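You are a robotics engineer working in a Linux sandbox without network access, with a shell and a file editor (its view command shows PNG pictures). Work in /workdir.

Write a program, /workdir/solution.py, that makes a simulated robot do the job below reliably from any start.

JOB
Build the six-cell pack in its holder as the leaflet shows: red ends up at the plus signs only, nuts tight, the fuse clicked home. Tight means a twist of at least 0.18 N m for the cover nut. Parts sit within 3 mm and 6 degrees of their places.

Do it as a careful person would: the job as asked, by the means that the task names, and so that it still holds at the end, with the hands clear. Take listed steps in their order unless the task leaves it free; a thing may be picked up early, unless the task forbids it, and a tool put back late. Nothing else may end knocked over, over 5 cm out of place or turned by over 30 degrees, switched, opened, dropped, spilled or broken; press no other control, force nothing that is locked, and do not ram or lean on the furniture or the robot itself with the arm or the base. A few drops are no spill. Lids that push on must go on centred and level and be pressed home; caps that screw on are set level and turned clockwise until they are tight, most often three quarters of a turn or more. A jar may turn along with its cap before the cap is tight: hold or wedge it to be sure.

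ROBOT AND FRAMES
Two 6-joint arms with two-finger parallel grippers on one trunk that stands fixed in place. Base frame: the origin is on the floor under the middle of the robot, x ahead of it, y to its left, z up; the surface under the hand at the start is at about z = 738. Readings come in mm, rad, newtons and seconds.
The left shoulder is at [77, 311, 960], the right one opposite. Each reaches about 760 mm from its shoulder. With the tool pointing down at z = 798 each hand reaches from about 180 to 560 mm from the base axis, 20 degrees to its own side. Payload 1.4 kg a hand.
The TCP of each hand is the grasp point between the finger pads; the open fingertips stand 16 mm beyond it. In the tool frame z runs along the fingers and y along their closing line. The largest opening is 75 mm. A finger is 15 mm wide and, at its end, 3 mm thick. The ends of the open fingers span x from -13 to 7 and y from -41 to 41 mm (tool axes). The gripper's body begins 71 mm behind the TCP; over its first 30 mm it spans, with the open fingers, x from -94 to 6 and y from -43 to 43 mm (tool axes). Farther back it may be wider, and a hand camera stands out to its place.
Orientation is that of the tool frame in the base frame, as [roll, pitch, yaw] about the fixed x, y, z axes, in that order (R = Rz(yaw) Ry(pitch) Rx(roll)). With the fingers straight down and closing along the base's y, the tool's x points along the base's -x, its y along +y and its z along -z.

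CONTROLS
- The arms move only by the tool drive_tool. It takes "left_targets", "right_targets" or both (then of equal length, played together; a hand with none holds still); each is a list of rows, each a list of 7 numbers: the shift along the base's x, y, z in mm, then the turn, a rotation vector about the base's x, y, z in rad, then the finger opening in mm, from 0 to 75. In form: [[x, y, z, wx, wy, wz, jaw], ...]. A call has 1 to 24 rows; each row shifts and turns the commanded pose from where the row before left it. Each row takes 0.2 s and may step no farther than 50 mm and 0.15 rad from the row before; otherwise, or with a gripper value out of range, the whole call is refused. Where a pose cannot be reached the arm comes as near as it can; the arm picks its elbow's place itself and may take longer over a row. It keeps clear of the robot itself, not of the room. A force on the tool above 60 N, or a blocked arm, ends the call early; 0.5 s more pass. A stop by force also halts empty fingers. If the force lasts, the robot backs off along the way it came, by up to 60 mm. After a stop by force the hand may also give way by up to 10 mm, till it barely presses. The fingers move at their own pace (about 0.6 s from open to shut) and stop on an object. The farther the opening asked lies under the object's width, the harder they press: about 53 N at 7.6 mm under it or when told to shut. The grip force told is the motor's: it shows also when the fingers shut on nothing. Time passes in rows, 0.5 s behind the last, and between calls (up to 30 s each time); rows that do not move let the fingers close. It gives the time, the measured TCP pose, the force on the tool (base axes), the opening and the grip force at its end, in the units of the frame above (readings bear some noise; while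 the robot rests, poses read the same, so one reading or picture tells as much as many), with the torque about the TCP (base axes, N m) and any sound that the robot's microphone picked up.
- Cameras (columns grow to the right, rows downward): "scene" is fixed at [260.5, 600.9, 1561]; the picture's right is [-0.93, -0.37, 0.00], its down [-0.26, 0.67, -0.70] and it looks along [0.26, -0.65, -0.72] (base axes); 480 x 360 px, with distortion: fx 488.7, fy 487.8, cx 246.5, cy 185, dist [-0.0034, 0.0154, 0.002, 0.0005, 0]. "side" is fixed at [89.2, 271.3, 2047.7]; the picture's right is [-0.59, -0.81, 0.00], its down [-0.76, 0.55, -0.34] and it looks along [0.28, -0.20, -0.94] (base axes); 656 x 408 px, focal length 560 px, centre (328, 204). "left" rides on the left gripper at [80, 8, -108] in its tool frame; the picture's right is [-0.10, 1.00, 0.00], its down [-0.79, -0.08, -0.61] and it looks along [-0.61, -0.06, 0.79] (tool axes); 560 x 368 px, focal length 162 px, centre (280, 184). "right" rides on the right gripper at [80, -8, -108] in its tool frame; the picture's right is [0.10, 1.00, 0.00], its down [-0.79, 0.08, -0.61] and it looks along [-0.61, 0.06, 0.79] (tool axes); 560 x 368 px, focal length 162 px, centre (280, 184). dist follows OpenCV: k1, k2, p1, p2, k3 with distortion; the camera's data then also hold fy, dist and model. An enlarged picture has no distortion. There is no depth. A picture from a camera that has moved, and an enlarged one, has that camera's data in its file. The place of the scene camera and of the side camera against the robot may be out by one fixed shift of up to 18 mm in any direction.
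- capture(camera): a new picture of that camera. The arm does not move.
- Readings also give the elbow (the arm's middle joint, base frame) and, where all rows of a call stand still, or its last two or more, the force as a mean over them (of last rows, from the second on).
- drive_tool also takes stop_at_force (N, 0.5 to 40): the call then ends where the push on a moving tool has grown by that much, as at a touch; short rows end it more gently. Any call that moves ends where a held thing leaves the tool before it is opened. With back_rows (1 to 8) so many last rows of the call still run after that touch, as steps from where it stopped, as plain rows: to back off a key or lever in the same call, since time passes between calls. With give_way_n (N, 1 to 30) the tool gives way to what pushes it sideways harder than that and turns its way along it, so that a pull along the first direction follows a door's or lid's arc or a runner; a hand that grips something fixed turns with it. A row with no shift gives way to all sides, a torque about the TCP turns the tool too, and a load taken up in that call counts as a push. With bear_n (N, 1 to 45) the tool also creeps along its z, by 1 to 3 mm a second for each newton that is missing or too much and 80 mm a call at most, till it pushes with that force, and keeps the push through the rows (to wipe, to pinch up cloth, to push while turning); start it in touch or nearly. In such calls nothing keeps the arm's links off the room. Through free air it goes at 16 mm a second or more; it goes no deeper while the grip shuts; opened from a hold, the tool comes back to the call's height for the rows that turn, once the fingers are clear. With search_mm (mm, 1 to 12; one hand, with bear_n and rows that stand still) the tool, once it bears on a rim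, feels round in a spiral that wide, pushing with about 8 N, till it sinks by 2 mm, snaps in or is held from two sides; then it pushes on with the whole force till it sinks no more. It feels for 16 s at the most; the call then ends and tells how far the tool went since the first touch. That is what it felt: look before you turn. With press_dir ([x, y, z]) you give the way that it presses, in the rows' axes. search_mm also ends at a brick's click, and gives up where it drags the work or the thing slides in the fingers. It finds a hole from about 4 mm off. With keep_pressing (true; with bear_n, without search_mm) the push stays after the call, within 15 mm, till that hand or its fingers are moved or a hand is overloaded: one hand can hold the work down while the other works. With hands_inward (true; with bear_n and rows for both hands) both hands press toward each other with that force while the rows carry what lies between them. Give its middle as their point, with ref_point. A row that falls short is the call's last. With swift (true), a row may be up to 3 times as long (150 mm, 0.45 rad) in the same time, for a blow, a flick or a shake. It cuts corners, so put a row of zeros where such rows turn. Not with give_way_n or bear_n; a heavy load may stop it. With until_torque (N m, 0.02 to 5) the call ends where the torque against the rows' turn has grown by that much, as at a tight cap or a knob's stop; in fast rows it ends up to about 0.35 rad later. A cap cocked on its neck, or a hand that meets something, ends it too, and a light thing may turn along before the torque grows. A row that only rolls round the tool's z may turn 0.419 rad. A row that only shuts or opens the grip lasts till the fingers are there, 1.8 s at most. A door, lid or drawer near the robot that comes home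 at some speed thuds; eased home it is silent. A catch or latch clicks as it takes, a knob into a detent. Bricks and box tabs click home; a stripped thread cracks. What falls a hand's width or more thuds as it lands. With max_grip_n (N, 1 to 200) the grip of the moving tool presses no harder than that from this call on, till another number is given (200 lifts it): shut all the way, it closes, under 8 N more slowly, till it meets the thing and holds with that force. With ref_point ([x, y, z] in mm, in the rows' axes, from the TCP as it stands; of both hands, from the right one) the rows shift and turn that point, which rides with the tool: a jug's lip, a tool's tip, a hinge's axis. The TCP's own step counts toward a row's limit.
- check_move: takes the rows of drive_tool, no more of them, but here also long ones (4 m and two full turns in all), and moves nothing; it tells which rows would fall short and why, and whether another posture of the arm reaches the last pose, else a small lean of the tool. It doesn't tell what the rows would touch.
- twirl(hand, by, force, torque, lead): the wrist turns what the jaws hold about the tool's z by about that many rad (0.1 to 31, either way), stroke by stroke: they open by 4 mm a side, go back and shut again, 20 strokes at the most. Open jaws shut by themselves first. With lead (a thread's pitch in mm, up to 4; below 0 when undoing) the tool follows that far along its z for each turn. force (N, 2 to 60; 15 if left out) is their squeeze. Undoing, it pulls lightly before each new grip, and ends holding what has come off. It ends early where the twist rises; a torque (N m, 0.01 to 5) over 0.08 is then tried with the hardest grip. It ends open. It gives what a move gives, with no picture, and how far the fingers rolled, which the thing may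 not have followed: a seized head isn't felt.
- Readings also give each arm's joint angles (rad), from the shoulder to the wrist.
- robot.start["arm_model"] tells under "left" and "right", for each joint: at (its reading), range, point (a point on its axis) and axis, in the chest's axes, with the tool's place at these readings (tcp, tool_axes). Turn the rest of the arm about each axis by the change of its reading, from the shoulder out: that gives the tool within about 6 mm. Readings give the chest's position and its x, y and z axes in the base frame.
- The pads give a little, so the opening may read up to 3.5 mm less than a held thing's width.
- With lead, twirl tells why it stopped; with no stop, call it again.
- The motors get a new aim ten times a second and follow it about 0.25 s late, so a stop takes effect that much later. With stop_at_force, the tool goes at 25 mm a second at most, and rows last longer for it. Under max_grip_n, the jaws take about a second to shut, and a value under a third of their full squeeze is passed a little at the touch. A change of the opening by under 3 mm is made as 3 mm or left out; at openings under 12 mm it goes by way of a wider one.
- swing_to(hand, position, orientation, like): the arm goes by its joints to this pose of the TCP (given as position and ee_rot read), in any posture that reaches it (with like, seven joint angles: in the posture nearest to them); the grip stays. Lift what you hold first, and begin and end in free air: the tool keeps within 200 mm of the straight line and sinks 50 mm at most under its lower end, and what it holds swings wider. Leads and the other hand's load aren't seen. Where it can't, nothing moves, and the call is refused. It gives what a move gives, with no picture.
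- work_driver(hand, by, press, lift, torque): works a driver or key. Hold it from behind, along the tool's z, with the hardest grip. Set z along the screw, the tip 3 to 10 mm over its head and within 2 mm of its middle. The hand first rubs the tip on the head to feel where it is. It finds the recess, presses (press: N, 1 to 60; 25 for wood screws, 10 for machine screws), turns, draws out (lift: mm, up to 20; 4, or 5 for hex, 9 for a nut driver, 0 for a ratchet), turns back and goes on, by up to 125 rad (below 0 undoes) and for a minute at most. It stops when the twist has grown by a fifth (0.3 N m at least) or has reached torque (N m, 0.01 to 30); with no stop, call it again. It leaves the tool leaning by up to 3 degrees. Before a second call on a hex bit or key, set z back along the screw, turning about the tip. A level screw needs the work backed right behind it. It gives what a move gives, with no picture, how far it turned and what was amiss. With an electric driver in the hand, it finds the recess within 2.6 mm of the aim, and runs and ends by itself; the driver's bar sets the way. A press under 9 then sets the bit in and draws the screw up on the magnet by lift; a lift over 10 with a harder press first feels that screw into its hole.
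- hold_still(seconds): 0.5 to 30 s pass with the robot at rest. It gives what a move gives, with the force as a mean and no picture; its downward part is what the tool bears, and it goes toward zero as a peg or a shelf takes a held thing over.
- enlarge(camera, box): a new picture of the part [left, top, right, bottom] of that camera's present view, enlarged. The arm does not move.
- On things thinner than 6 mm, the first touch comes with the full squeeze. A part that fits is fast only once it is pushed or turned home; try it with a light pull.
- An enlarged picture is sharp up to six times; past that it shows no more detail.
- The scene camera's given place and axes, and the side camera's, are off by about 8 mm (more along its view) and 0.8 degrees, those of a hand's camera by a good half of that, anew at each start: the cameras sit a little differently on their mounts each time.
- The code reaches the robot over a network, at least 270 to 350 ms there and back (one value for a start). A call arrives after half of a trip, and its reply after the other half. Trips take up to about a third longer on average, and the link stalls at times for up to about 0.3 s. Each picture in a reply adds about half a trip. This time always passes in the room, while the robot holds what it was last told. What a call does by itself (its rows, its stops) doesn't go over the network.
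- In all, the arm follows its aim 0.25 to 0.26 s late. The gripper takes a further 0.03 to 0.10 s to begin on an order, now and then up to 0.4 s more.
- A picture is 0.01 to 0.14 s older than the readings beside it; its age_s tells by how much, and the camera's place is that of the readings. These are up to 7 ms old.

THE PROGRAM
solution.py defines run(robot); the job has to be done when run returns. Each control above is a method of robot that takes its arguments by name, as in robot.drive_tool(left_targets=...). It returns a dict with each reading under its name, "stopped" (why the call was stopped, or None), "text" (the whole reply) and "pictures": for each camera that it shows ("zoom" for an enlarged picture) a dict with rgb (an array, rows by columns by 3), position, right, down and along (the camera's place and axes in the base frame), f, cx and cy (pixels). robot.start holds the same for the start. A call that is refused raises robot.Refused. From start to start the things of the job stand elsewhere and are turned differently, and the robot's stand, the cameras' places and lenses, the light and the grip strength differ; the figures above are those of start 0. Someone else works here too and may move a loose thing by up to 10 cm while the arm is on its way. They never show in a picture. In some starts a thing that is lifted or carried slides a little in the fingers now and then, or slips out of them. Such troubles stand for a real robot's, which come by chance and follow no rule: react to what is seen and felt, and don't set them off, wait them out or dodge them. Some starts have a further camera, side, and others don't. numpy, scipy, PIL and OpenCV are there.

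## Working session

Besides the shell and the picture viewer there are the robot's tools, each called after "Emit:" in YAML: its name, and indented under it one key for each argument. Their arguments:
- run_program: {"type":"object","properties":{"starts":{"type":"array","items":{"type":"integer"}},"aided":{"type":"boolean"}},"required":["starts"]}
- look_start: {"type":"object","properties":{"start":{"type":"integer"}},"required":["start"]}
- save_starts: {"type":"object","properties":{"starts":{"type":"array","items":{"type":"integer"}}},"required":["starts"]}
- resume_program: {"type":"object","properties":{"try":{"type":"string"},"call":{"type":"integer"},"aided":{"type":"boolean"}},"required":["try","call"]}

Start 0 reads:
time: 0.0
left_position: [261.2, 465.4, 970.3]
left_ee_rot: [3.128, 0.0, -3.14]
left_contact_force: [-0.2, -0.4, -1.0]
left_torque: [-0.02, 0.0, -0.01]
left_width: 75.0
left_grip_force: 0.0
left_joint angles: [-0.586, 0.084, 0.0, 1.777, 1.272, 1.583, -0.585]
left_elbow: [94.9, 323.1, 1223.0]
right_position: [293.9, -158.3, 972.0]
right_ee_rot: [3.138, -0.002, 3.14]
right_contact_force: [0.2, 0.1, -0.2]
right_torque: [0.01, 0.02, 0.01]
right_width: 75.0
right_grip_force: 0.0
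right_joint angles: [0.469, 0.152, 0.0, 1.695, 1.297, 1.566, 0.471]
right_elbow: [113.1, -273.1, 1221.0]
chest position: [-0.0, 0.0, 959.9]
chest axes: [[1.0, -0.0002, 0.0], [0.0002, 1.0, 0.0], [0.0, 0.0, 1.0]]
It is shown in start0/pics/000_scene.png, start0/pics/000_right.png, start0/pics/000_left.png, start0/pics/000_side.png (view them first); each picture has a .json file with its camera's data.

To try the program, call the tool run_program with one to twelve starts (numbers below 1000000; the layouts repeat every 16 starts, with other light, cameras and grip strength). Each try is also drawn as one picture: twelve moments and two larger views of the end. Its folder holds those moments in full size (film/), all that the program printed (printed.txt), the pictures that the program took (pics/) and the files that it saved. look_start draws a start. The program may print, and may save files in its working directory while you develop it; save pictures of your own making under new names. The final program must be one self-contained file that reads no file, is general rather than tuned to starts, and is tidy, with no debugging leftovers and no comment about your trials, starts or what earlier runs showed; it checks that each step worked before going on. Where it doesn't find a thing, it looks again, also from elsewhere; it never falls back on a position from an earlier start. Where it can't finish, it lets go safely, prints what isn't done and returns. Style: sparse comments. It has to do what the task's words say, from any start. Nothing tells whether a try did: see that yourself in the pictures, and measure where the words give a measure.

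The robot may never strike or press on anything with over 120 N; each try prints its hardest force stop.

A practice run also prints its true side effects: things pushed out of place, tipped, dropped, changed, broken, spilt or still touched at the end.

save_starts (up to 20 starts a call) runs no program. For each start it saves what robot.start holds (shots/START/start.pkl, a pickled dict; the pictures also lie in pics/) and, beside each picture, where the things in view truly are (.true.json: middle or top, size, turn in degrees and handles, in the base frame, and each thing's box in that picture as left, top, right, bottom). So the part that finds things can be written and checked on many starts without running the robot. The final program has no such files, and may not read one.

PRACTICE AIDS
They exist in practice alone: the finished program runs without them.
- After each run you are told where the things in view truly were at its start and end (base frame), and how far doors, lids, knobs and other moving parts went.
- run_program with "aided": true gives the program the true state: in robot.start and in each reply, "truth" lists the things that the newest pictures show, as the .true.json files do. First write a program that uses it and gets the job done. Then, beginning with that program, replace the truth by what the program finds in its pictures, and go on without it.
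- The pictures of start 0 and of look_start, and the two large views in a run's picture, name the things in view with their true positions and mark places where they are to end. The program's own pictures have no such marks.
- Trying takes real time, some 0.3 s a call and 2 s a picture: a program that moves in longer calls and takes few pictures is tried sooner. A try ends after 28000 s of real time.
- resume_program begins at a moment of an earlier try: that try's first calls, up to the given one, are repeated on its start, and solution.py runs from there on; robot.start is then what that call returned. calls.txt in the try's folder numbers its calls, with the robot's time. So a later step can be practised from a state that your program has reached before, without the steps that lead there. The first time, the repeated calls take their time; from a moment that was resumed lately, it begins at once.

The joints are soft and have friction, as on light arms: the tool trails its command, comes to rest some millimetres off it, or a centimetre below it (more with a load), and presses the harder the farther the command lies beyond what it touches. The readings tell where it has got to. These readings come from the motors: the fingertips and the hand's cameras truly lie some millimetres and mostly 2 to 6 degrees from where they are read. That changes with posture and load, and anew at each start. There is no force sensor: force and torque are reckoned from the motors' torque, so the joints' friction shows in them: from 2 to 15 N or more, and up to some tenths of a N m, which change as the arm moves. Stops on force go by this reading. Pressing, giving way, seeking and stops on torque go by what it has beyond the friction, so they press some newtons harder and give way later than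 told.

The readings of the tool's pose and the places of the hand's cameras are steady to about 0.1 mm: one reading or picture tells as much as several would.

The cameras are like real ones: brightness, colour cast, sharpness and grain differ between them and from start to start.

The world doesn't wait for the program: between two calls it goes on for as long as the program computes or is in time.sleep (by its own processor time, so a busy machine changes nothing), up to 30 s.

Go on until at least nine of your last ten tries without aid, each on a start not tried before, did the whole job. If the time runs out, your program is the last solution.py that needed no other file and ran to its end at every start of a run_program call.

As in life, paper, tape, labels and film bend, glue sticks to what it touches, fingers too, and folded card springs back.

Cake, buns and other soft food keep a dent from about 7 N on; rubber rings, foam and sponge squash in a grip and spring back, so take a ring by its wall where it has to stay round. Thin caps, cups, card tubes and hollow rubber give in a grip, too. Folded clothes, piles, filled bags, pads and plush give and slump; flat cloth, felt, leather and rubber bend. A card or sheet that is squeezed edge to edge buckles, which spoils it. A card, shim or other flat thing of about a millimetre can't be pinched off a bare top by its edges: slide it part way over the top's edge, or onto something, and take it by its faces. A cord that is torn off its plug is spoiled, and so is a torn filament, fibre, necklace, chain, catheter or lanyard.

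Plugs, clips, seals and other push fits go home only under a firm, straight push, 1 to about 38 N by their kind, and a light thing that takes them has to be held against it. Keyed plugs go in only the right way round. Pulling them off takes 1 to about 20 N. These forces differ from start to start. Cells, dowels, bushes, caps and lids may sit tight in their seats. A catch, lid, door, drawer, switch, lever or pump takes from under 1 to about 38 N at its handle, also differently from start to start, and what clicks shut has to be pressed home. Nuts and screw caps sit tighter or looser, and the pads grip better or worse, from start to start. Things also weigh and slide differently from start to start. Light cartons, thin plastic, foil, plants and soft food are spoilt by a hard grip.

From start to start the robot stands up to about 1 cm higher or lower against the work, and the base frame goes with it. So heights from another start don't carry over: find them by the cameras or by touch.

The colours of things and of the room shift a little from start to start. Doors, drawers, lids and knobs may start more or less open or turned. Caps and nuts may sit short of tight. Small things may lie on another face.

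```bash
cd /workdir; ls -laR . | head -100; nproc; free -g; python3 -V; pip list 2>/dev/null
```

```text
.:
total 16
drwxr-xr-x  4 agent agent 4096 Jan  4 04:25 .
drwxr-xr-x 22 root  root  4096 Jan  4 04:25 ..
drwxr-xr-x  2 agent agent 4096 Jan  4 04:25 pics
drwxr-xr-x  3 agent agent 4096 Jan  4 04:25 start0

./pics:
total 8
drwxr-xr-x 2 agent agent 4096 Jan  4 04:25 .
drwxr-xr-x 4 agent agent 4096 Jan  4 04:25 ..

./start0:
total 12
drwxr-xr-x 3 agent agent 4096 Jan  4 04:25 .
drwxr-xr-x 4 agent agent 4096 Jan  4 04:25 ..
drwxr-xr-x 2 agent agent 4096 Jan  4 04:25 pics

./start0/pics:
total 1296
drwxr-xr-x 2 agent agent   4096 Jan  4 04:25 .
drwxr-xr-x 3 agent agent   4096 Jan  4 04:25 ..
-rw-r--r-- 1 agent agent    195 Jan  1  1970 000_left.json
-rw-r--r-- 1 agent agent 342875 Jan  1  1970 000_left.png
-rw-r--r-- 1 agent agent    195 Jan  1  1970 000_right.json
-rw-r--r-- 1 agent agent 298850 Jan  1  1970 000_right.png
-rw-r--r-- 1 agent agent    273 Jan  1  1970 000_scene.json
-rw-r--r-- 1 agent agent 257494 Jan  1  1970 000_scene.png
-rw-r--r-- 1 agent agent    195 Jan  1  1970 000_side.json
-rw-r--r-- 1 agent agent 399210 Jan  1  1970 000_side.png
2
               total        used        free      shared  buff/cache   available
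Mem:               3           0           3           0           0           3
Swap:              0           0           0
Python 3.13.15
```

View /workdir/start0/pics/000_scene.png

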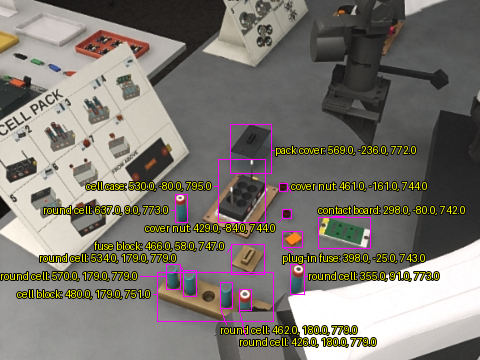

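View /workdir/start0/pics/000_right.png

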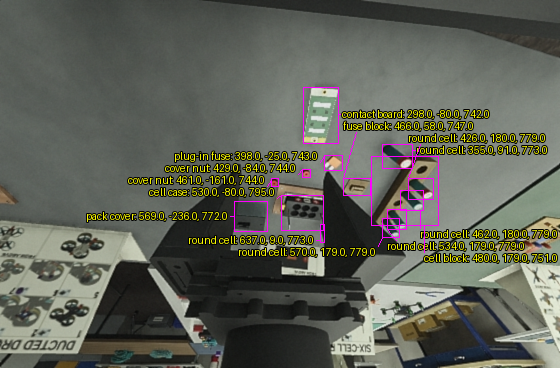

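View /workdir/start0/pics/000_left.png

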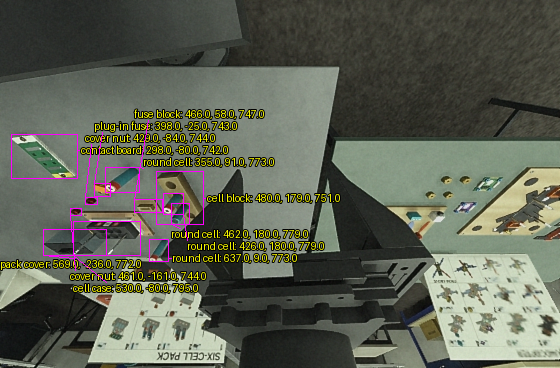

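View /workdir/start0/pics/000_side.png

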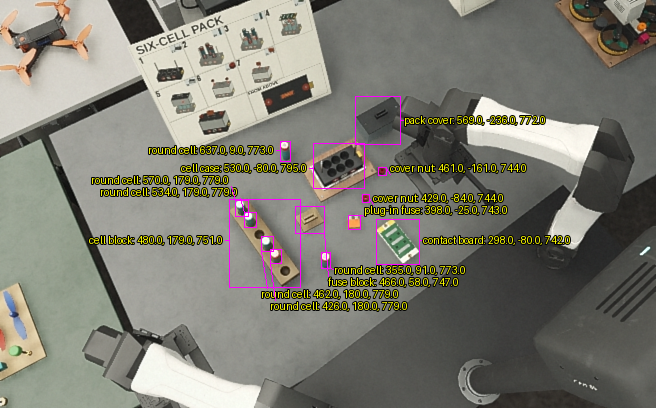

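Emit:
save_starts:
  starts: [0,1,2,3,4,5,6,7,8,9,10,11,12,13,14,15]

```text
shots/0: start.pkl, pics/000_scene.true.json, pics/000_right.true.json, pics/000_left.true.json, pics/000_side.true.json
shots/1: start.pkl, pics/000_scene.true.json, pics/000_right.true.json, pics/000_left.true.json, pics/000_side.true.json
shots/2: start.pkl, pics/000_scene.true.json, pics/000_right.true.json, pics/000_left.true.json, pics/000_side.true.json
shots/3: start.pkl, pics/000_scene.true.json, pics/000_right.true.json, pics/000_left.true.json, pics/000_side.true.json
shots/4: start.pkl, pics/000_scene.true.json, pics/000_right.true.json, pics/000_left.true.json, pics/000_side.true.json
shots/5: start.pkl, 
shots/6: start.pkl, 
shots/7: start.pkl, pics/000_scene.true.json, pics/000_right.true.json, pics/000_left.true.json, pics/000_side.true.json
shots/8: start.pkl, pics/000_scene.true.json, pics/000_right.true.json, pics/000_left.true.json, pics/000_side.true.json
shots/9: start.pkl, pics/000_scene.true.json, pics/000_right.true.json, pics/000_left.true.json, pics/000_side.true.json
shots/10: start.pkl, pics/000_scene.true.json, pics/000_right.true.json, pics/000_left.true.json, pics/000_side.true.json
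shots/11: start.pkl, pics/000_scene.true.json, pics/000_right.true.json, pics/000_left.true.json, pics/000_side.true.json
shots/12: start.pkl, 
shots/13: start.pkl, pics/000_scene.true.json, pics/000_right.true.json, pics/000_left.true.json, pics/000_side.true.json
shots/14: start.pkl, pics/000_scene.true.json, pics/000_right.true.json, pics/000_left.true.json, pics/000_side.true.json
shots/15: start.pkl, pics/000_scene.true.json, pics/000_right.true.json, pics/000_left.true.json, pics/000_side.true.json
```

```bash
cd /workdir; cat start0/pics/*.json; python3 -c "
import numpy, scipy, cv2, PIL
print(numpy.__version__, scipy.__version__, cv2.__version__, PIL.__version__)"; python3 -c "import matplotlib"; python3 -c "import torch"; python3 -c "import sklearn"; which gcc g++ cc; ls -R shots | head -40
```

```text
{"position": [182.7, 471.3, 1077.2], "right": [0.096, 0.9953, 0.014], "down": [0.7866, -0.0845, 0.6116], "along": [0.6099, -0.0478, -0.7911], "f": 161.6, "cx": 280.0, "cy": 184.0, "age_s": 0.042}{"position": [213.9, -165.2, 1081.1], "right": [-0.095, 0.9955, 0.0033], "down": [0.788, 0.0732, 0.6112], "along": [0.6082, 0.0608, -0.7915], "f": 161.6, "cx": 280.0, "cy": 184.0, "age_s": 0.027}{"position": [260.5, 600.9, 1561.0], "right": [-0.9306, -0.3661, 0.0], "down": [-0.262, 0.6659, -0.6986], "along": [0.2558, -0.6501, -0.7155], "f": 488.7, "cx": 246.5, "cy": 185.0, "fy": 487.8, "dist": [-0.0034, 0.0154, 0.002, 0.0005, 0], "model": "radial", "age_s": 0.032}{"position": [89.2, 271.3, 2047.7], "right": [-0.5857, -0.8105, 0.0], "down": [-0.762, 0.5506, -0.3409], "along": [0.2763, -0.1996, -0.9401], "f": 560.5, "cx": 328.0, "cy": 204.0, "age_s": 0.027}2.3.5 1.16.1 4.12.0 12.3.0
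shots:
0
1
10
11
12
13
14
15
2
3
4
5
6
7
8
9

shots/0:
pics
start.pkl

shots/0/pics:
000_left.json
000_left.png
000_left.true.json
000_right.json
000_right.png
000_right.true.json
000_scene.json
000_scene.png
000_scene.true.json
000_side.json
000_side.png
000_side.true.json

shots/1:
pics
start.pkl
Traceback (most recent call last):
  File "<string>", line 1, in <module>
    import matplotlib
ModuleNotFoundError: No module named 'matplotlib'
Traceback (most recent call last):
  File "<string>", line 1, in <module>
    import torch
ModuleNotFoundError: No module named 'torch'
Traceback (most recent call last):
  File "<string>", line 1, in <module>
    import sklearn
ModuleNotFoundError: No module named 'sklearn'
which: no gcc in (/usr/local/sbin:/usr/local/bin:/usr/sbin:/usr/bin:/sbin:/bin)
which: no g++ in (/usr/local/sbin:/usr/local/bin:/usr/sbin:/usr/bin:/sbin:/bin)
which: no cc in (/usr/local/sbin:/usr/local/bin:/usr/sbin:/usr/bin:/sbin:/bin)
```

```bash
cd /workdir; for s in 5 6 12; do ls -la shots/$s shots/$s/pics; done; cat shots/0/pics/000_scene.true.json; python3 -c "
import pickle
d=pickle.load(open('shots/0/start.pkl','rb'))
for k,v in d.items():
    if k!='pictures': print(k,':',v)
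for k,v in d['pictures'].items():
    print(k,{a:(b.shape if a=='rgb' else b) for a,b in v.items()})
"
```

```text
shots/5:
total 2516
drwxr-xr-x  3 agent agent    4096 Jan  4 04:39 .
drwxr-xr-x 18 agent agent    4096 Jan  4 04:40 ..
drwxr-xr-x  2 agent agent    4096 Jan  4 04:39 pics
-rw-r--r--  1 agent agent 2562924 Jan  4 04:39 start.pkl

shots/5/pics:
total 1236
drwxr-xr-x 2 agent agent   4096 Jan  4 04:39 .
drwxr-xr-x 3 agent agent   4096 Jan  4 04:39 ..
-rw-r--r-- 1 agent agent    197 Jan  1  1970 000_left.json
-rw-r--r-- 1 agent agent 278100 Jan  1  1970 000_left.png
-rw-r--r-- 1 agent agent    196 Jan  1  1970 000_right.json
-rw-r--r-- 1 agent agent 286716 Jan  1  1970 000_right.png
-rw-r--r-- 1 agent agent    273 Jan  1  1970 000_scene.json
-rw-r--r-- 1 agent agent 226035 Jan  1  1970 000_scene.png
-rw-r--r-- 1 agent agent    193 Jan  1  1970 000_side.json
-rw-r--r-- 1 agent agent 443115 Jan  1  1970 000_side.png
shots/6:
total 2516
drwxr-xr-x  3 agent agent    4096 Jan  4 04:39 .
drwxr-xr-x 18 agent agent    4096 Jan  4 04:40 ..
drwxr-xr-x  2 agent agent    4096 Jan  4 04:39 pics
-rw-r--r--  1 agent agent 2562935 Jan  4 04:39 start.pkl

shots/6/pics:
total 1188
drwxr-xr-x 2 agent agent   4096 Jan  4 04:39 .
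drwxr-xr-x 3 agent agent   4096 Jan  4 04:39 ..
-rw-r--r-- 1 agent agent    197 Jan  1  1970 000_left.json
-rw-r--r-- 1 agent agent 246115 Jan  1  1970 000_left.png
-rw-r--r-- 1 agent agent    197 Jan  1  1970 000_right.json
-rw-r--r-- 1 agent agent 325970 Jan  1  1970 000_right.png
-rw-r--r-- 1 agent agent    271 Jan  1  1970 000_scene.json
-rw-r--r-- 1 agent agent 229073 Jan  1  1970 000_scene.png
-rw-r--r-- 1 agent agent    195 Jan  1  1970 000_side.json
-rw-r--r-- 1 agent agent 383285 Jan  1  1970 000_side.png
shots/12:
total 2516
drwxr-xr-x  3 agent agent    4096 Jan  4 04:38 .
drwxr-xr-x 18 agent agent    4096 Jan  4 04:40 ..
drwxr-xr-x  2 agent agent    4096 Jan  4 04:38 pics
-rw-r--r--  1 agent agent 2562937 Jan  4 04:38 start.pkl

shots/12/pics:
total 1300
drwxr-xr-x 2 agent agent   4096 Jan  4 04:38 .
drwxr-xr-x 3 agent agent   4096 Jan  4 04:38 ..
-rw-r--r-- 1 agent agent    198 Jan  1  1970 000_left.json
-rw-r--r-- 1 agent agent 334745 Jan  1  1970 000_left.png
-rw-r--r-- 1 agent agent    196 Jan  1  1970 000_right.json
-rw-r--r-- 1 agent agent 296667 Jan  1  1970 000_right.png
-rw-r--r-- 1 agent agent    273 Jan  1  1970 000_scene.json
-rw-r--r-- 1 agent agent 241910 Jan  1  1970 000_scene.png
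-rw-r--r-- 1 agent agent    197 Jan  1  1970 000_side.json
-rw-r--r-- 1 agent agent 422459 Jan  1  1970 000_side.png
{"time_s": 0.0, "things": [{"name": "round cell", "centre": [355.0, 91.0, 773.0], "size": [21.0, 21.0, 70.0], "yaw": 73.0, "tilt": 0, "foot_top_z": [738.0, 808.0], "box": [290, 264, 304, 294]}, {"name": "round cell", "centre": [462.0, 180.0, 779.0], "size": [21.0, 21.0, 70.0], "yaw": 180.0, "tilt": 180, "foot_top_z": [744.0, 814.0], "box": [220, 282, 232, 308]}, {"name": "round cell", "centre": [426.0, 180.0, 779.0], "size": [21.0, 21.0, 70.0], "yaw": 180.0, "tilt": 0, "foot_top_z": [744.0, 814.0], "box": [239, 289, 251, 310]}, {"name": "round cell", "centre": [534.0, 179.0, 779.0], "size": [21.0, 21.0, 70.0], "yaw": 180.0, "tilt": 180, "foot_top_z": [744.0, 814.0], "box": [183, 270, 196, 296]}, {"name": "round cell", "centre": [637.0, 9.0, 773.0], "size": [21.0, 21.0, 70.0], "yaw": -22.0, "tilt": 0, "foot_top_z": [738.0, 808.0], "box": [175, 194, 187, 222]}, {"name": "round cell", "centre": [570.0, 179.0, 779.0], "size": [21.0, 21.0, 70.0], "yaw": 180.0, "tilt": 180, "foot_top_z": [744.0, 814.0], "box": [166, 264, 180, 289]}, {"name": "contact board", "centre": [298.0, -80.0, 742.0], "size": [102.0, 49.0, 8.0], "yaw": 0.0, "tilt": 0, "foot_top_z": [738.0, 746.0], "box": [318, 217, 370, 248]}, {"name": "pack cover", "centre": [569.0, -236.0, 772.0], "size": [110.0, 58.0, 67.0], "yaw": 86.0, "tilt": 0, "foot_top_z": [738.0, 805.0], "box": [230, 124, 271, 173]}, {"name": "cover nut", "centre": [429.0, -84.0, 744.0], "size": [18.0, 18.0, 12.0], "yaw": 43.0, "tilt": 0, "foot_top_z": [738.0, 750.0], "box": [282, 209, 291, 218]}, {"name": "cover nut", "centre": [461.0, -161.0, 744.0], "size": [18.0, 18.0, 12.0], "yaw": 156.0, "tilt": 0, "foot_top_z": [738.0, 750.0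], "box": [279, 183, 287, 191]}, {"name": "plug-in fuse", "centre": [398.0, -25.0, 743.0], "size": [29.0, 9.0, 32.0], "yaw": -121.0, "tilt": 90, "foot_top_z": [738.0, 747.0], "box": [282, 231, 302, 247]}, {"name": "cell case", "centre": [530.0, -80.0, 795.0], "size": [119.0, 60.0, 95.0], "yaw": -97.0, "tilt": 0, "foot_top_z": [747.0, 843.0], "box": [218, 159, 265, 222]}, {"name": "fuse block", "centre": [466.0, 58.0, 747.0], "size": [56.0, 46.0, 18.0], "yaw": -97.0, "tilt": 0, "foot_top_z": [738.0, 756.0], "box": [231, 244, 264, 274]}, {"name": "cell block", "centre": [480.0, 179.0, 751.0], "size": [224.0, 52.0, 26.0], "yaw": 0.0, "tilt": 0, "foot_top_z": [738.0, 764.0], "box": [157, 272, 273, 321]}]}stopped : None
text : time: 0.0
left_position: [261.2, 465.4, 970.3]
left_ee_rot: [3.128, 0.0, -3.14]
left_contact_force: [-0.2, -0.4, -1.0]
left_torque: [-0.02, 0.0, -0.01]
left_width: 75.0
left_grip_force: 0.0
left_joint angles: [-0.586, 0.084, 0.0, 1.777, 1.272, 1.583, -0.585]
left_elbow: [94.9, 323.1, 1223.0]
right_position: [293.9, -158.3, 972.0]
right_ee_rot: [3.138, -0.002, 3.14]
right_contact_force: [0.2, 0.1, -0.2]
right_torque: [0.01, 0.02, 0.01]
right_width: 75.0
right_grip_force: 0.0
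right_joint angles: [0.469, 0.152, 0.0, 1.695, 1.297, 1.566, 0.471]
right_elbow: [113.1, -273.1, 1221.0]
chest position: [-0.0, 0.0, 959.9]
chest axes: [[1.0, -0.0002, 0.0], [0.0002, 1.0, 0.0], [0.0, 0.0, 1.0]]
time : 0.0
left_position : [261.2, 465.4, 970.3]
left_ee_rot : [3.128, 0.0, -3.14]
left_contact_force : [-0.2, -0.4, -1.0]
left_torque : [-0.02, 0.0, -0.01]
left_width : 75.0
left_grip_force : 0.0
left_joint angles : [-0.586, 0.084, 0.0, 1.777, 1.272, 1.583, -0.585]
left_elbow : [94.9, 323.1, 1223.0]
right_position : [293.9, -158.3, 972.0]
right_ee_rot : [3.138, -0.002, 3.14]
right_contact_force : [0.2, 0.1, -0.2]
right_torque : [0.01, 0.02, 0.01]
right_width : 75.0
right_grip_force : 0.0
right_joint angles : [0.469, 0.152, 0.0, 1.695, 1.297, 1.566, 0.471]
right_elbow : [113.1, -273.1, 1221.0]
chest position : [-0.0, 0.0, 959.9]
chest axes : [[1.0, -0.0002, 0.0], [0.0002, 1.0, 0.0], [0.0, 0.0, 1.0]]
arm_model : {'left': {'at': [-0.58661, 0.08395, 0.0, 1.77727, 1.27269, 1.58336, -0.58503], 'range': [[-2.58309, 3.01942], [-1.53589, 2.05949], [0.0, 0.0], [0.03491, 3.05433], [-1.53589, 1.53589], [0.03491, 3.10669], [-2.05949, 2.05949]], 'point': [[60.0, 300.0, -40.9], [76.7, 311.1, 0.0], [76.7, 311.1, 0.0], [95.1, 323.3, 263.1], [304.9, 462.8, 250.4], [338.2, 485.0, 176.7], [305.3, 463.6, 141.1]], 'axis': [[0.0, 0.0, -1.0], [-0.5536, 0.8328, 0.0], [0.0, 0.0, 0.0], [-0.5536, 0.8328, 0.0], [-0.5536, 0.8328, 0.0], [0.8328, 0.5536, 0.0076], [0.0007, -0.0147, 0.9999]], 'slides': [False, False, False, False, False, False, False], 'tcp': [261.2, 465.5, 10.1], 'tool_axes': [[-1.0, -0.0018, 0.0006], [-0.0018, 0.9999, 0.0147], [-0.0007, 0.0147, -0.9999]]}, 'right': {'at': [0.4688, 0.15149, 0.0, 1.69437, 1.29608, 1.56608, 0.47089], 'range': [[-2.58309, 3.01942], [-1.53589, 2.05949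], [0.0, 0.0], [0.03491, 3.05433], [-1.53589, 1.53589], [0.03491, 3.10669], [-2.05949, 2.05949]], 'point': [[60.0, -300.0, -40.9], [77.8, -290.9, 0.0], [77.8, -290.9, 0.0], [113.4, -272.9, 261.0], [338.3, -159.1, 252.2], [373.5, -141.3, 178.2], [338.2, -159.0, 142.9]], 'axis': [[0.0, 0.0, 1.0], [-0.4517, 0.8922, 0.0], [0.0, 0.0, 0.0], [-0.4517, 0.8922, 0.0], [-0.4517, 0.8922, 0.0], [-0.8922, -0.4517, 0.0003], [-0.0024, 0.004, -1.0]], 'slides': [False, False, False, False, False, False, False], 'tcp': [293.9, -158.3, 12.0], 'tool_axes': [[-1.0, 0.0023, 0.0024], [0.0023, 1.0, 0.004], [-0.0024, 0.004, -1.0]]}}
scene {'position': array([ 260.5,  600.9, 1561. ]), 'right': array([-0.9306, -0.3661,  0.    ]), 'down': array([-0.262 ,  0.6659, -0.6986]), 'along': array([ 0.2558, -0.6501, -0.7155]), 'f': 488.7, 'cx': 246.5, 'cy': 185.0, 'fy': 487.8, 'dist': array([-0.0034,  0.0154,  0.002 ,  0.0005,  0.    ]), 'model': 'radial', 'age_s': 0.032, 'rgb': (360, 480, 3)}
right {'position': array([ 213.9, -165.2, 1081.1]), 'right': array([-0.095 ,  0.9955,  0.0033]), 'down': array([0.788 , 0.0732, 0.6112]), 'along': array([ 0.6082,  0.0608, -0.7915]), 'f': 161.6, 'cx': 280.0, 'cy': 184.0, 'age_s': 0.027, 'rgb': (368, 560, 3)}
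left {'position': array([ 182.7,  471.3, 1077.2]), 'right': array([0.096 , 0.9953, 0.014 ]), 'down': array([ 0.7866, -0.0845,  0.6116]), 'along': array([ 0.6099, -0.0478, -0.7911]), 'f': 161.6, 'cx': 280.0, 'cy': 184.0, 'age_s': 0.042, 'rgb': (368, 560, 3)}
side {'position': array([  89.2,  271.3, 2047.7]), 'right': array([-0.5857, -0.8105,  0.    ]), 'down': array([-0.762 ,  0.5506, -0.3409]), 'along': array([ 0.2763, -0.1996, -0.9401]), 'f': 560.5, 'cx': 328.0, 'cy': 204.0, 'age_s': 0.027, 'rgb': (408, 656, 3)}
```

```bash
cd /workdir; mkdir -p dev out; cat > dev/mont.py <<'E'
import pickle, numpy as np, cv2, json, os
for cam in ['scene','side']:
  for part in range(2):
    ims=[]
    for s in range(part*8,part*8+8):
        d=pickle.load(open(f'shots/{s}/start.pkl','rb'))
        p=d['pictures'].get(cam)
        im=p['rgb'][:,:,::-1].copy() if p else np.zeros((408,656,3),np.uint8)
        cv2.putText(im,str(s),(5,25),0,0.8,(0,255,255),2)
        ims.append(im)
    ims.append(np.zeros_like(ims[0]))
    m=np.vstack([np.hstack(ims[i*3:i*3+3]) for i in range(3)])
    cv2.imwrite(f'out/m_{cam}{part}.png',m)
for s in range(16):
    d=pickle.load(open(f'shots/{s}/start.pkl','rb'))
    print('==',s,list(d['pictures']),d['left_position'],d['right_position'],d['pictures']['scene']['position'],d['pictures']['scene']['along'],d['pictures']['scene']['f'], d['pictures']['right']['f'])
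    f=f'shots/{s}/pics/000_scene.true.json'
    if os.path.exists(f):
        for t in json.load(open(f))['things']:
            print('   ',t['name'],t['centre'],t['size'],t['yaw'],t['tilt'],t['foot_top_z'])
E
python3 dev/mont.py
```

```text
== 0 ['scene', 'right', 'left', 'side'] [261.2, 465.4, 970.3] [293.9, -158.3, 972.0] [ 260.5  600.9 1561. ] [ 0.2558 -0.6501 -0.7155] 488.7 161.6
    round cell [355.0, 91.0, 773.0] [21.0, 21.0, 70.0] 73.0 0 [738.0, 808.0]
    round cell [462.0, 180.0, 779.0] [21.0, 21.0, 70.0] 180.0 180 [744.0, 814.0]
    round cell [426.0, 180.0, 779.0] [21.0, 21.0, 70.0] 180.0 0 [744.0, 814.0]
    round cell [534.0, 179.0, 779.0] [21.0, 21.0, 70.0] 180.0 180 [744.0, 814.0]
    round cell [637.0, 9.0, 773.0] [21.0, 21.0, 70.0] -22.0 0 [738.0, 808.0]
    round cell [570.0, 179.0, 779.0] [21.0, 21.0, 70.0] 180.0 180 [744.0, 814.0]
    contact board [298.0, -80.0, 742.0] [102.0, 49.0, 8.0] 0.0 0 [738.0, 746.0]
    pack cover [569.0, -236.0, 772.0] [110.0, 58.0, 67.0] 86.0 0 [738.0, 805.0]
    cover nut [429.0, -84.0, 744.0] [18.0, 18.0, 12.0] 43.0 0 [738.0, 750.0]
    cover nut [461.0, -161.0, 744.0] [18.0, 18.0, 12.0] 156.0 0 [738.0, 750.0]
    plug-in fuse [398.0, -25.0, 743.0] [29.0, 9.0, 32.0] -121.0 90 [738.0, 747.0]
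    cell case [530.0, -80.0, 795.0] [119.0, 60.0, 95.0] -97.0 0 [747.0, 843.0]
    fuse block [466.0, 58.0, 747.0] [56.0, 46.0, 18.0] -97.0 0 [738.0, 756.0]
    cell block [480.0, 179.0, 751.0] [224.0, 52.0, 26.0] 0.0 0 [738.0, 764.0]
== 1 ['scene', 'right', 'left', 'side'] [241.6, 484.3, 978.8] [256.6, -93.5, 998.7] [ 328.7 -581.6 1379.7] [ 0.1282  0.7401 -0.6602] 408.8 161.6
    round cell [343.0, 159.0, 780.0] [21.0, 21.0, 70.0] -117.0 0 [745.0, 815.0]
    round cell [495.0, 290.0, 786.0] [21.0, 21.0, 70.0] -171.0 180 [751.0, 821.0]
    round cell [385.0, 183.0, 780.0] [21.0, 21.0, 70.0] -81.0 0 [745.0, 815.0]
    round cell [566.0, 301.0, 786.0] [21.0, 21.0, 70.0] -171.0 180 [751.0, 821.0]
    round cell [683.0, 177.0, 780.0] [21.0, 21.0, 70.0] 89.0 0 [745.0, 815.0]
    round cell [602.0, 307.0, 786.0] [21.0, 21.0, 70.0] -171.0 180 [751.0, 821.0]
    contact board [457.0, -188.0, 749.0] [102.0, 49.0, 8.0] 116.0 0 [745.0, 753.0]
    pack cover [660.0, 14.0, 778.0] [110.0, 58.0, 67.0] 104.0 0 [745.0, 812.0]
    cover nut [482.0, -67.0, 751.0] [18.0, 18.0, 12.0] -143.0 0 [745.0, 757.0]
    cover nut [550.0, -72.0, 751.0] [18.0, 18.0, 12.0] 95.0 0 [745.0, 757.0]
    plug-in fuse [354.0, 63.0, 749.0] [29.0, 9.0, 32.0] 25.0 90 [745.0, 754.0]
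    cell block [513.0, 293.0, 758.0] [224.0, 52.0, 26.0] 9.0 0 [745.0, 771.0]
    cell case [561.0, 51.0, 802.0] [119.0, 60.0, 95.0] -85.0 0 [754.0, 849.0]
    fuse block [470.0, 172.0, 754.0] [56.0, 46.0, 18.0] -85.0 0 [745.0, 763.0]
== 2 ['scene', 'right', 'left', 'side'] [314.0, 238.0, 1030.7] [272.7, -19.2, 966.8] [ 938.4  170.6 1534.5] [-0.5722 -0.1631 -0.8037] 384.3 161.6
    round cell [329.0, 263.0, 744.0] [21.0, 21.0, 70.0] 70.0 90 [729.0, 758.0]
    round cell [475.0, 244.0, 774.0] [21.0, 21.0, 70.0] 169.0 180 [739.0, 809.0]
    round cell [285.0, 232.0, 768.0] [21.0, 21.0, 70.0] -142.0 0 [733.0, 803.0]
    round cell [546.0, 230.0, 774.0] [21.0, 21.0, 70.0] 169.0 180 [739.0, 809.0]
    round cell [368.0, 343.0, 768.0] [21.0, 21.0, 70.0] 79.0 0 [733.0, 803.0]
    round cell [581.0, 223.0, 774.0] [21.0, 21.0, 70.0] 169.0 180 [739.0, 809.0]
    contact board [383.0, -232.0, 737.0] [102.0, 49.0, 8.0] 105.0 0 [733.0, 741.0]
    pack cover [623.0, -262.0, 767.0] [110.0, 58.0, 67.0] -98.0 0 [733.0, 800.0]
    cover nut [318.0, 36.0, 739.0] [18.0, 18.0, 12.0] 7.0 0 [733.0, 745.0]
    cover nut [467.0, -119.0, 739.0] [18.0, 18.0, 12.0] -180.0 0 [733.0, 745.0]
    plug-in fuse [259.0, 89.0, 738.0] [29.0, 9.0, 32.0] 13.0 90 [733.0, 742.0]
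    cell case [506.0, 21.0, 790.0] [119.0, 60.0, 95.0] -96.0 0 [742.0, 838.0]
    fuse block [440.0, 158.0, 742.0] [56.0, 46.0, 18.0] -96.0 0 [733.0, 751.0]
    cell block [493.0, 241.0, 746.0] [224.0, 52.0, 26.0] -11.0 0 [733.0, 759.0]
== 3 ['scene', 'right', 'left', 'side'] [352.4, 260.3, 963.4] [303.8, -389.6, 990.6] [ 637.1 -561.3 1525. ] [-0.2676  0.6401 -0.7202] 383.4 161.6
    round cell [415.0, 414.0, 765.0] [21.0, 21.0, 70.0] -156.0 0 [730.0, 800.0]
    round cell [524.0, 263.0, 771.0] [21.0, 21.0, 70.0] -180.0 180 [736.0, 806.0]
    round cell [367.0, 138.0, 765.0] [21.0, 21.0, 70.0] 40.0 0 [730.0, 800.0]
    round cell [596.0, 264.0, 771.0] [21.0, 21.0, 70.0] -180.0 180 [736.0, 806.0]
    round cell [632.0, 341.0, 765.0] [21.0, 21.0, 70.0] -129.0 0 [730.0, 800.0]
    round cell [632.0, 264.0, 771.0] [21.0, 21.0, 70.0] -180.0 180 [736.0, 806.0]
    contact board [315.0, -6.0, 734.0] [102.0, 49.0, 8.0] -129.0 0 [730.0, 738.0]
    pack cover [457.0, -262.0, 763.0] [110.0, 58.0, 67.0] 76.0 0 [730.0, 797.0]
    cover nut [446.0, -33.0, 736.0] [18.0, 18.0, 12.0] 126.0 0 [730.0, 742.0]
    cover nut [481.0, -87.0, 736.0] [18.0, 18.0, 12.0] 141.0 0 [730.0, 742.0]
    plug-in fuse [512.0, 191.0, 739.0] [29.0, 9.0, 32.0] -29.0 84 [729.0, 749.0]
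    fuse block [483.0, 190.0, 739.0] [56.0, 46.0, 18.0] -96.0 0 [730.0, 748.0]
    cell block [542.0, 264.0, 743.0] [224.0, 52.0, 26.0] 0.0 0 [730.0, 756.0]
    cell case [529.0, 59.0, 787.0] [119.0, 60.0, 95.0] -92.0 0 [739.0, 835.0]
== 4 ['scene', 'right', 'left', 'side'] [300.4, 305.1, 971.5] [268.5, -44.0, 970.2] [1144.3 -495.9 1659.5] [-0.5688  0.4733 -0.6727] 488.7 161.6
    round cell [354.0, 223.0, 772.0] [21.0, 21.0, 70.0] -7.0 0 [737.0, 807.0]
    round cell [468.0, 292.0, 778.0] [21.0, 21.0, 70.0] -175.0 180 [743.0, 813.0]
    round cell [325.0, 304.0, 747.0] [21.0, 21.0, 70.0] 90.0 90 [733.0, 762.0]
    round cell [540.0, 299.0, 778.0] [21.0, 21.0, 70.0] -175.0 180 [743.0, 813.0]
    round cell [517.0, 359.0, 772.0] [21.0, 21.0, 70.0] 93.0 0 [737.0, 807.0]
    round cell [576.0, 302.0, 778.0] [21.0, 21.0, 70.0] -175.0 180 [743.0, 813.0]
    contact board [346.0, -27.0, 741.0] [102.0, 49.0, 8.0] 73.0 0 [737.0, 745.0]
    pack cover [630.0, 134.0, 770.0] [110.0, 58.0, 67.0] 37.0 0 [737.0, 803.0]
    cover nut [480.0, -53.0, 743.0] [18.0, 18.0, 12.0] -138.0 0 [737.0, 749.0]
    cover nut [520.0, -144.0, 743.0] [18.0, 18.0, 12.0] 17.0 0 [737.0, 749.0]
    plug-in fuse [330.0, 88.0, 741.0] [29.0, 9.0, 32.0] 51.0 90 [737.0, 746.0]
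    fuse block [415.0, 196.0, 746.0] [56.0, 46.0, 18.0] -85.0 0 [737.0, 755.0]
    cell block [486.0, 294.0, 750.0] [224.0, 52.0, 26.0] 5.0 0 [737.0, 763.0]
    cell case [507.0, 75.0, 794.0] [119.0, 60.0, 95.0] -85.0 0 [746.0, 841.0]
== 5 ['scene', 'right', 'left', 'side'] [233.5, 494.9, 971.2] [316.3, -106.2, 971.8] [ 211.1  612.  1645.6] [ 0.1672 -0.5778 -0.7988] 463.6 161.6
== 6 ['scene', 'right', 'left', 'side'] [283.4, 277.7, 973.6] [309.4, -368.8, 968.7] [1025.2 -225.2 1451.2] [-0.652   0.3649 -0.6647] 423.1 161.6
== 7 ['scene', 'right', 'left', 'side'] [257.7, 468.5, 966.7] [318.0, -101.8, 967.8] [ 786.7 -485.5 1586.6] [-0.366   0.4107 -0.8351] 368.4 161.6
    round cell [509.0, 186.0, 769.0] [21.0, 21.0, 70.0] -63.0 0 [734.0, 804.0]
    round cell [489.0, 94.0, 775.0] [21.0, 21.0, 70.0] 180.0 180 [740.0, 810.0]
    round cell [427.0, 164.0, 769.0] [21.0, 21.0, 70.0] -46.0 0 [734.0, 804.0]
    round cell [561.0, 93.0, 775.0] [21.0, 21.0, 70.0] 180.0 180 [740.0, 810.0]
    round cell [610.0, 171.0, 769.0] [21.0, 21.0, 70.0] 109.0 0 [734.0, 804.0]
    round cell [597.0, 93.0, 775.0] [21.0, 21.0, 70.0] 180.0 180 [740.0, 810.0]
    contact board [334.0, -79.0, 738.0] [102.0, 49.0, 8.0] -65.0 0 [734.0, 742.0]
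    pack cover [388.0, -240.0, 767.0] [110.0, 58.0, 67.0] 118.0 0 [734.0, 800.0]
    cover nut [513.0, -254.0, 740.0] [18.0, 18.0, 12.0] 25.0 0 [734.0, 746.0]
    cover nut [503.0, -392.0, 740.0] [18.0, 18.0, 12.0] -83.0 0 [734.0, 746.0]
    plug-in fuse [297.0, 16.0, 738.0] [29.0, 9.0, 32.0] 74.0 90 [734.0, 743.0]
    fuse block [426.0, 4.0, 743.0] [56.0, 46.0, 18.0] -90.0 0 [734.0, 752.0]
    cell case [505.0, -126.0, 791.0] [119.0, 60.0, 95.0] -90.0 0 [743.0, 838.0]
    video antenna [460.0, 698.0, 777.0] [22.0, 22.0, 70.0] -90.0 0 [742.0, 812.0]
    cell block [507.0, 93.0, 747.0] [224.0, 52.0, 26.0] 0.0 0 [734.0, 760.0]
    thumb nut [343.0, 797.0, 740.0] [18.0, 18.0, 12.0] -90.0 0 [734.0, 746.0]
== 8 ['scene', 'right', 'left', 'side'] [239.2, 487.9, 1010.1] [280.1, -434.7, 999.3] [ 224.4  582.  1643.5] [ 0.2207 -0.5869 -0.779 ] 488.7 161.6
    round cell [438.0, 266.0, 777.0] [21.0, 21.0, 70.0] -130.0 0 [742.0, 812.0]
    round cell [561.0, 208.0, 783.0] [21.0, 21.0, 70.0] -179.0 180 [748.0, 818.0]
    round cell [543.0, 297.0, 777.0] [21.0, 21.0, 70.0] 48.0 0 [742.0, 812.0]
    round cell [633.0, 209.0, 783.0] [21.0, 21.0, 70.0] -179.0 180 [748.0, 818.0]
    round cell [443.0, 108.0, 777.0] [21.0, 21.0, 70.0] 21.0 0 [742.0, 812.0]
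    round cell [669.0, 210.0, 783.0] [21.0, 21.0, 70.0] -179.0 180 [748.0, 818.0]
    contact board [421.0, -33.0, 746.0] [102.0, 49.0, 8.0] 87.0 0 [742.0, 750.0]
    pack cover [469.0, -314.0, 776.0] [110.0, 58.0, 67.0] -115.0 0 [742.0, 809.0]
    cover nut [628.0, -126.0, 748.0] [18.0, 18.0, 12.0] 27.0 0 [742.0, 754.0]
    cover nut [526.0, -184.0, 748.0] [18.0, 18.0, 12.0] 72.0 0 [742.0, 754.0]
    plug-in fuse [485.0, -30.0, 747.0] [29.0, 9.0, 32.0] 28.0 90 [742.0, 751.0]
== 9 ['scene', 'right', 'left', 'side'] [275.8, 442.1, 963.5] [276.8, -187.0, 1023.1] [ 400.4  590.2 1583.8] [ 0.057  -0.6892 -0.7223] 488.7 161.6
    round cell [470.0, 75.0, 773.0] [21.0, 21.0, 70.0] 178.0 0 [738.0, 808.0]
    round cell [541.0, 72.0, 773.0] [21.0, 21.0, 70.0] 178.0 180 [738.0, 808.0]
    round cell [409.0, 112.0, 767.0] [21.0, 21.0, 70.0] 104.0 0 [732.0, 802.0]
    round cell [613.0, 70.0, 773.0] [21.0, 21.0, 70.0] 178.0 180 [738.0, 808.0]
    round cell [550.0, 138.0, 767.0] [21.0, 21.0, 70.0] -98.0 0 [732.0, 802.0]
    round cell [649.0, 68.0, 773.0] [21.0, 21.0, 70.0] 178.0 180 [738.0, 808.0]
    contact board [358.0, -176.0, 736.0] [102.0, 49.0, 8.0] 173.0 0 [732.0, 740.0]
    pack cover [663.0, -62.0, 765.0] [110.0, 58.0, 67.0] 131.0 0 [732.0, 799.0]
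    cover nut [584.0, -272.0, 738.0] [18.0, 18.0, 12.0] -161.0 0 [732.0, 744.0]
    cover nut [547.0, -358.0, 738.0] [18.0, 18.0, 12.0] 167.0 0 [732.0, 744.0]
    plug-in fuse [344.0, -59.0, 736.0] [29.0, 9.0, 32.0] -110.0 90 [732.0, 741.0]
    cell case [548.0, -140.0, 789.0] [119.0, 60.0, 95.0] -95.0 0 [741.0, 836.0]
    fuse block [480.0, -4.0, 741.0] [56.0, 46.0, 18.0] -95.0 0 [732.0, 750.0]
    video antenna [568.0, 685.0, 775.0] [22.0, 22.0, 70.0] -95.0 0 [740.0, 810.0]
== 10 ['scene', 'right', 'left', 'side'] [246.0, 481.4, 1013.2] [275.3, -442.8, 977.4] [-292.1 -702.  2275.3] [ 0.4141  0.3962 -0.8195] 488.7 161.6
    round cell [385.0, 91.0, 780.0] [21.0, 21.0, 70.0] 112.0 0 [745.0, 815.0]
    round cell [505.0, 286.0, 786.0] [21.0, 21.0, 70.0] 178.0 180 [751.0, 821.0]
    round cell [319.0, 215.0, 780.0] [21.0, 21.0, 70.0] 152.0 0 [745.0, 815.0]
    round cell [577.0, 284.0, 786.0] [21.0, 21.0, 70.0] 178.0 180 [751.0, 821.0]
    round cell [609.0, 188.0, 780.0] [21.0, 21.0, 70.0] -144.0 0 [745.0, 815.0]
    round cell [613.0, 283.0, 786.0] [21.0, 21.0, 70.0] 178.0 180 [751.0, 821.0]
    contact board [669.0, -171.0, 749.0] [102.0, 49.0, 8.0] -114.0 0 [745.0, 753.0]
    pack cover [656.0, 15.0, 779.0] [110.0, 58.0, 67.0] 102.0 0 [745.0, 812.0]
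    cover nut [478.0, -148.0, 751.0] [18.0, 18.0, 12.0] 77.0 0 [745.0, 757.0]
    cover nut [547.0, -250.0, 751.0] [18.0, 18.0, 12.0] -80.0 0 [745.0, 757.0]
    plug-in fuse [445.0, 76.0, 754.0] [29.0, 9.0, 32.0] 144.0 81 [744.0, 764.0]
    cell block [523.0, 286.0, 758.0] [224.0, 52.0, 26.0] -2.0 0 [745.0, 771.0]
    fuse block [440.0, 198.0, 754.0] [56.0, 46.0, 18.0] -92.0 0 [745.0, 763.0]
== 11 ['scene', 'right', 'left', 'side'] [271.2, 448.9, 1003.0] [342.2, -196.2, 968.4] [ 317.3  601.1 1592.6] [ 0.0966 -0.6531 -0.7511] 488.7 161.6
    round cell [300.0, 87.0, 770.0] [21.0, 21.0, 70.0] -2.0 0 [735.0, 805.0]
    round cell [516.0, 109.0, 776.0] [21.0, 21.0, 70.0] 180.0 180 [741.0, 811.0]
    round cell [534.0, 211.0, 770.0] [21.0, 21.0, 70.0] 4.0 0 [735.0, 805.0]
    round cell [588.0, 109.0, 776.0] [21.0, 21.0, 70.0] 180.0 180 [741.0, 811.0]
    round cell [632.0, -38.0, 770.0] [21.0, 21.0, 70.0] 175.0 0 [735.0, 805.0]
    round cell [624.0, 108.0, 776.0] [21.0, 21.0, 70.0] 180.0 180 [741.0, 811.0]
    contact board [362.0, -155.0, 739.0] [102.0, 49.0, 8.0] -56.0 0 [735.0, 743.0]
    pack cover [618.0, -136.0, 768.0] [110.0, 58.0, 67.0] -96.0 0 [735.0, 801.0]
    cover nut [418.0, -256.0, 741.0] [18.0, 18.0, 12.0] 55.0 0 [735.0, 747.0]
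    cover nut [455.0, -352.0, 741.0] [18.0, 18.0, 12.0] 65.0 0 [735.0, 747.0]
    plug-in fuse [541.0, 39.0, 739.0] [29.0, 9.0, 32.0] 0.0 90 [735.0, 744.0]
    cell case [509.0, -101.0, 792.0] [119.0, 60.0, 95.0] -93.0 0 [744.0, 839.0]
    fuse block [436.0, 32.0, 744.0] [56.0, 46.0, 18.0] -93.0 0 [735.0, 753.0]
    video antenna [501.0, 724.0, 778.0] [22.0, 22.0, 70.0] -93.0 0 [743.0, 813.0]
    cell block [534.0, 109.0, 748.0] [224.0, 52.0, 26.0] 0.0 0 [735.0, 761.0]
== 12 ['scene', 'right', 'left', 'side'] [334.0, 209.5, 974.8] [308.2, -122.1, 974.6] [ 930.5  391.9 1380.6] [-0.5744 -0.4704 -0.6699] 422.8 161.6
== 13 ['scene', 'right', 'left', 'side'] [228.6, 500.8, 963.6] [269.8, -43.9, 1002.8] [ 264.6 -606.1 1410.9] [ 0.2927  0.679  -0.6733] 415.5 161.6
    round cell [388.0, 366.0, 771.0] [21.0, 21.0, 70.0] 166.0 0 [736.0, 806.0]
    round cell [457.0, 349.0, 771.0] [21.0, 21.0, 70.0] 166.0 180 [736.0, 806.0]
    round cell [331.0, 167.0, 765.0] [21.0, 21.0, 70.0] -85.0 0 [730.0, 800.0]
    round cell [527.0, 331.0, 771.0] [21.0, 21.0, 70.0] 166.0 180 [736.0, 806.0]
    round cell [539.0, 232.0, 765.0] [21.0, 21.0, 70.0] 9.0 0 [730.0, 800.0]
    round cell [562.0, 323.0, 771.0] [21.0, 21.0, 70.0] 166.0 180 [736.0, 806.0]
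    contact board [469.0, -233.0, 734.0] [102.0, 49.0, 8.0] 30.0 0 [730.0, 738.0]
    pack cover [631.0, 66.0, 764.0] [110.0, 58.0, 67.0] 117.0 0 [730.0, 797.0]
    cover nut [479.0, -97.0, 736.0] [18.0, 18.0, 12.0] 63.0 0 [730.0, 742.0]
    cover nut [610.0, -145.0, 736.0] [18.0, 18.0, 12.0] -160.0 0 [730.0, 742.0]
    plug-in fuse [451.0, 86.0, 741.0] [29.0, 9.0, 32.0] 50.0 73 [727.0, 754.0]
    cell block [475.0, 344.0, 743.0] [224.0, 52.0, 26.0] -14.0 0 [730.0, 756.0]
    cell case [515.0, 78.0, 787.0] [119.0, 60.0, 95.0] -85.0 0 [739.0, 835.0]
    fuse block [424.0, 200.0, 739.0] [56.0, 46.0, 18.0] -85.0 0 [730.0, 748.0]
== 14 ['scene', 'right', 'left', 'side'] [271.7, 289.5, 975.9] [306.6, -378.4, 974.0] [ 327.8 -597.3 1620. ] [ 0.1175  0.6557 -0.7458] 488.7 161.6
    round cell [331.0, 293.0, 778.0] [21.0, 21.0, 70.0] 117.0 0 [743.0, 813.0]
    round cell [538.0, 255.0, 784.0] [21.0, 21.0, 70.0] -175.0 180 [749.0, 819.0]
    round cell [381.0, 253.0, 778.0] [21.0, 21.0, 70.0] -29.0 0 [743.0, 813.0]
    round cell [609.0, 261.0, 784.0] [21.0, 21.0, 70.0] -175.0 180 [749.0, 819.0]
    round cell [536.0, 322.0, 778.0] [21.0, 21.0, 70.0] -127.0 0 [743.0, 813.0]
    round cell [645.0, 264.0, 784.0] [21.0, 21.0, 70.0] -175.0 180 [749.0, 819.0]
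    contact board [355.0, 135.0, 747.0] [102.0, 49.0, 8.0] -143.0 0 [743.0, 751.0]
    pack cover [670.0, 145.0, 776.0] [110.0, 58.0, 67.0] -68.0 0 [743.0, 810.0]
    cover nut [471.0, -22.0, 749.0] [18.0, 18.0, 12.0] 40.0 0 [743.0, 755.0]
    cover nut [587.0, -203.0, 749.0] [18.0, 18.0, 12.0] -144.0 0 [743.0, 755.0]
    plug-in fuse [387.0, 179.0, 756.0] [29.0, 9.0, 32.0] 91.0 108 [743.0, 768.0]
    fuse block [479.0, 157.0, 752.0] [56.0, 46.0, 18.0] -86.0 0 [743.0, 761.0]
    cell block [556.0, 257.0, 756.0] [224.0, 52.0, 26.0] 5.0 0 [743.0, 769.0]
    cell case [569.0, 34.0, 800.0] [119.0, 60.0, 95.0] -86.0 0 [752.0, 848.0]
== 15 ['scene', 'right', 'left', 'side'] [241.4, 484.4, 966.4] [278.3, -437.3, 966.5] [  15.4 -338.5 1660. ] [ 0.4073  0.3904 -0.8256] 403.0 161.6
    round cell [321.0, 119.0, 770.0] [21.0, 21.0, 70.0] 12.0 0 [735.0, 805.0]
    round cell [514.0, 182.0, 776.0] [21.0, 21.0, 70.0] -178.0 180 [741.0, 811.0]
    round cell [323.0, 211.0, 770.0] [21.0, 21.0, 70.0] 146.0 0 [735.0, 805.0]
    round cell [586.0, 185.0, 776.0] [21.0, 21.0, 70.0] -178.0 180 [741.0, 811.0]
    round cell [597.0, 92.0, 770.0] [21.0, 21.0, 70.0] -57.0 0 [735.0, 805.0]
    round cell [622.0, 186.0, 776.0] [21.0, 21.0, 70.0] -178.0 180 [741.0, 811.0]
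    contact board [363.0, -25.0, 739.0] [102.0, 49.0, 8.0] 36.0 0 [735.0, 743.0]
    pack cover [489.0, -319.0, 768.0] [110.0, 58.0, 67.0] 85.0 0 [735.0, 801.0]
    cover nut [512.0, -129.0, 741.0] [18.0, 18.0, 12.0] -54.0 0 [735.0, 747.0]
    cover nut [613.0, -232.0, 741.0] [18.0, 18.0, 12.0] -35.0 0 [735.0, 747.0]
    plug-in fuse [369.0, 115.0, 739.0] [29.0, 9.0, 32.0] -97.0 90 [735.0, 744.0]
    video antenna [499.0, 793.0, 778.0] [22.0, 22.0, 70.0] -90.0 0 [743.0, 813.0]
```

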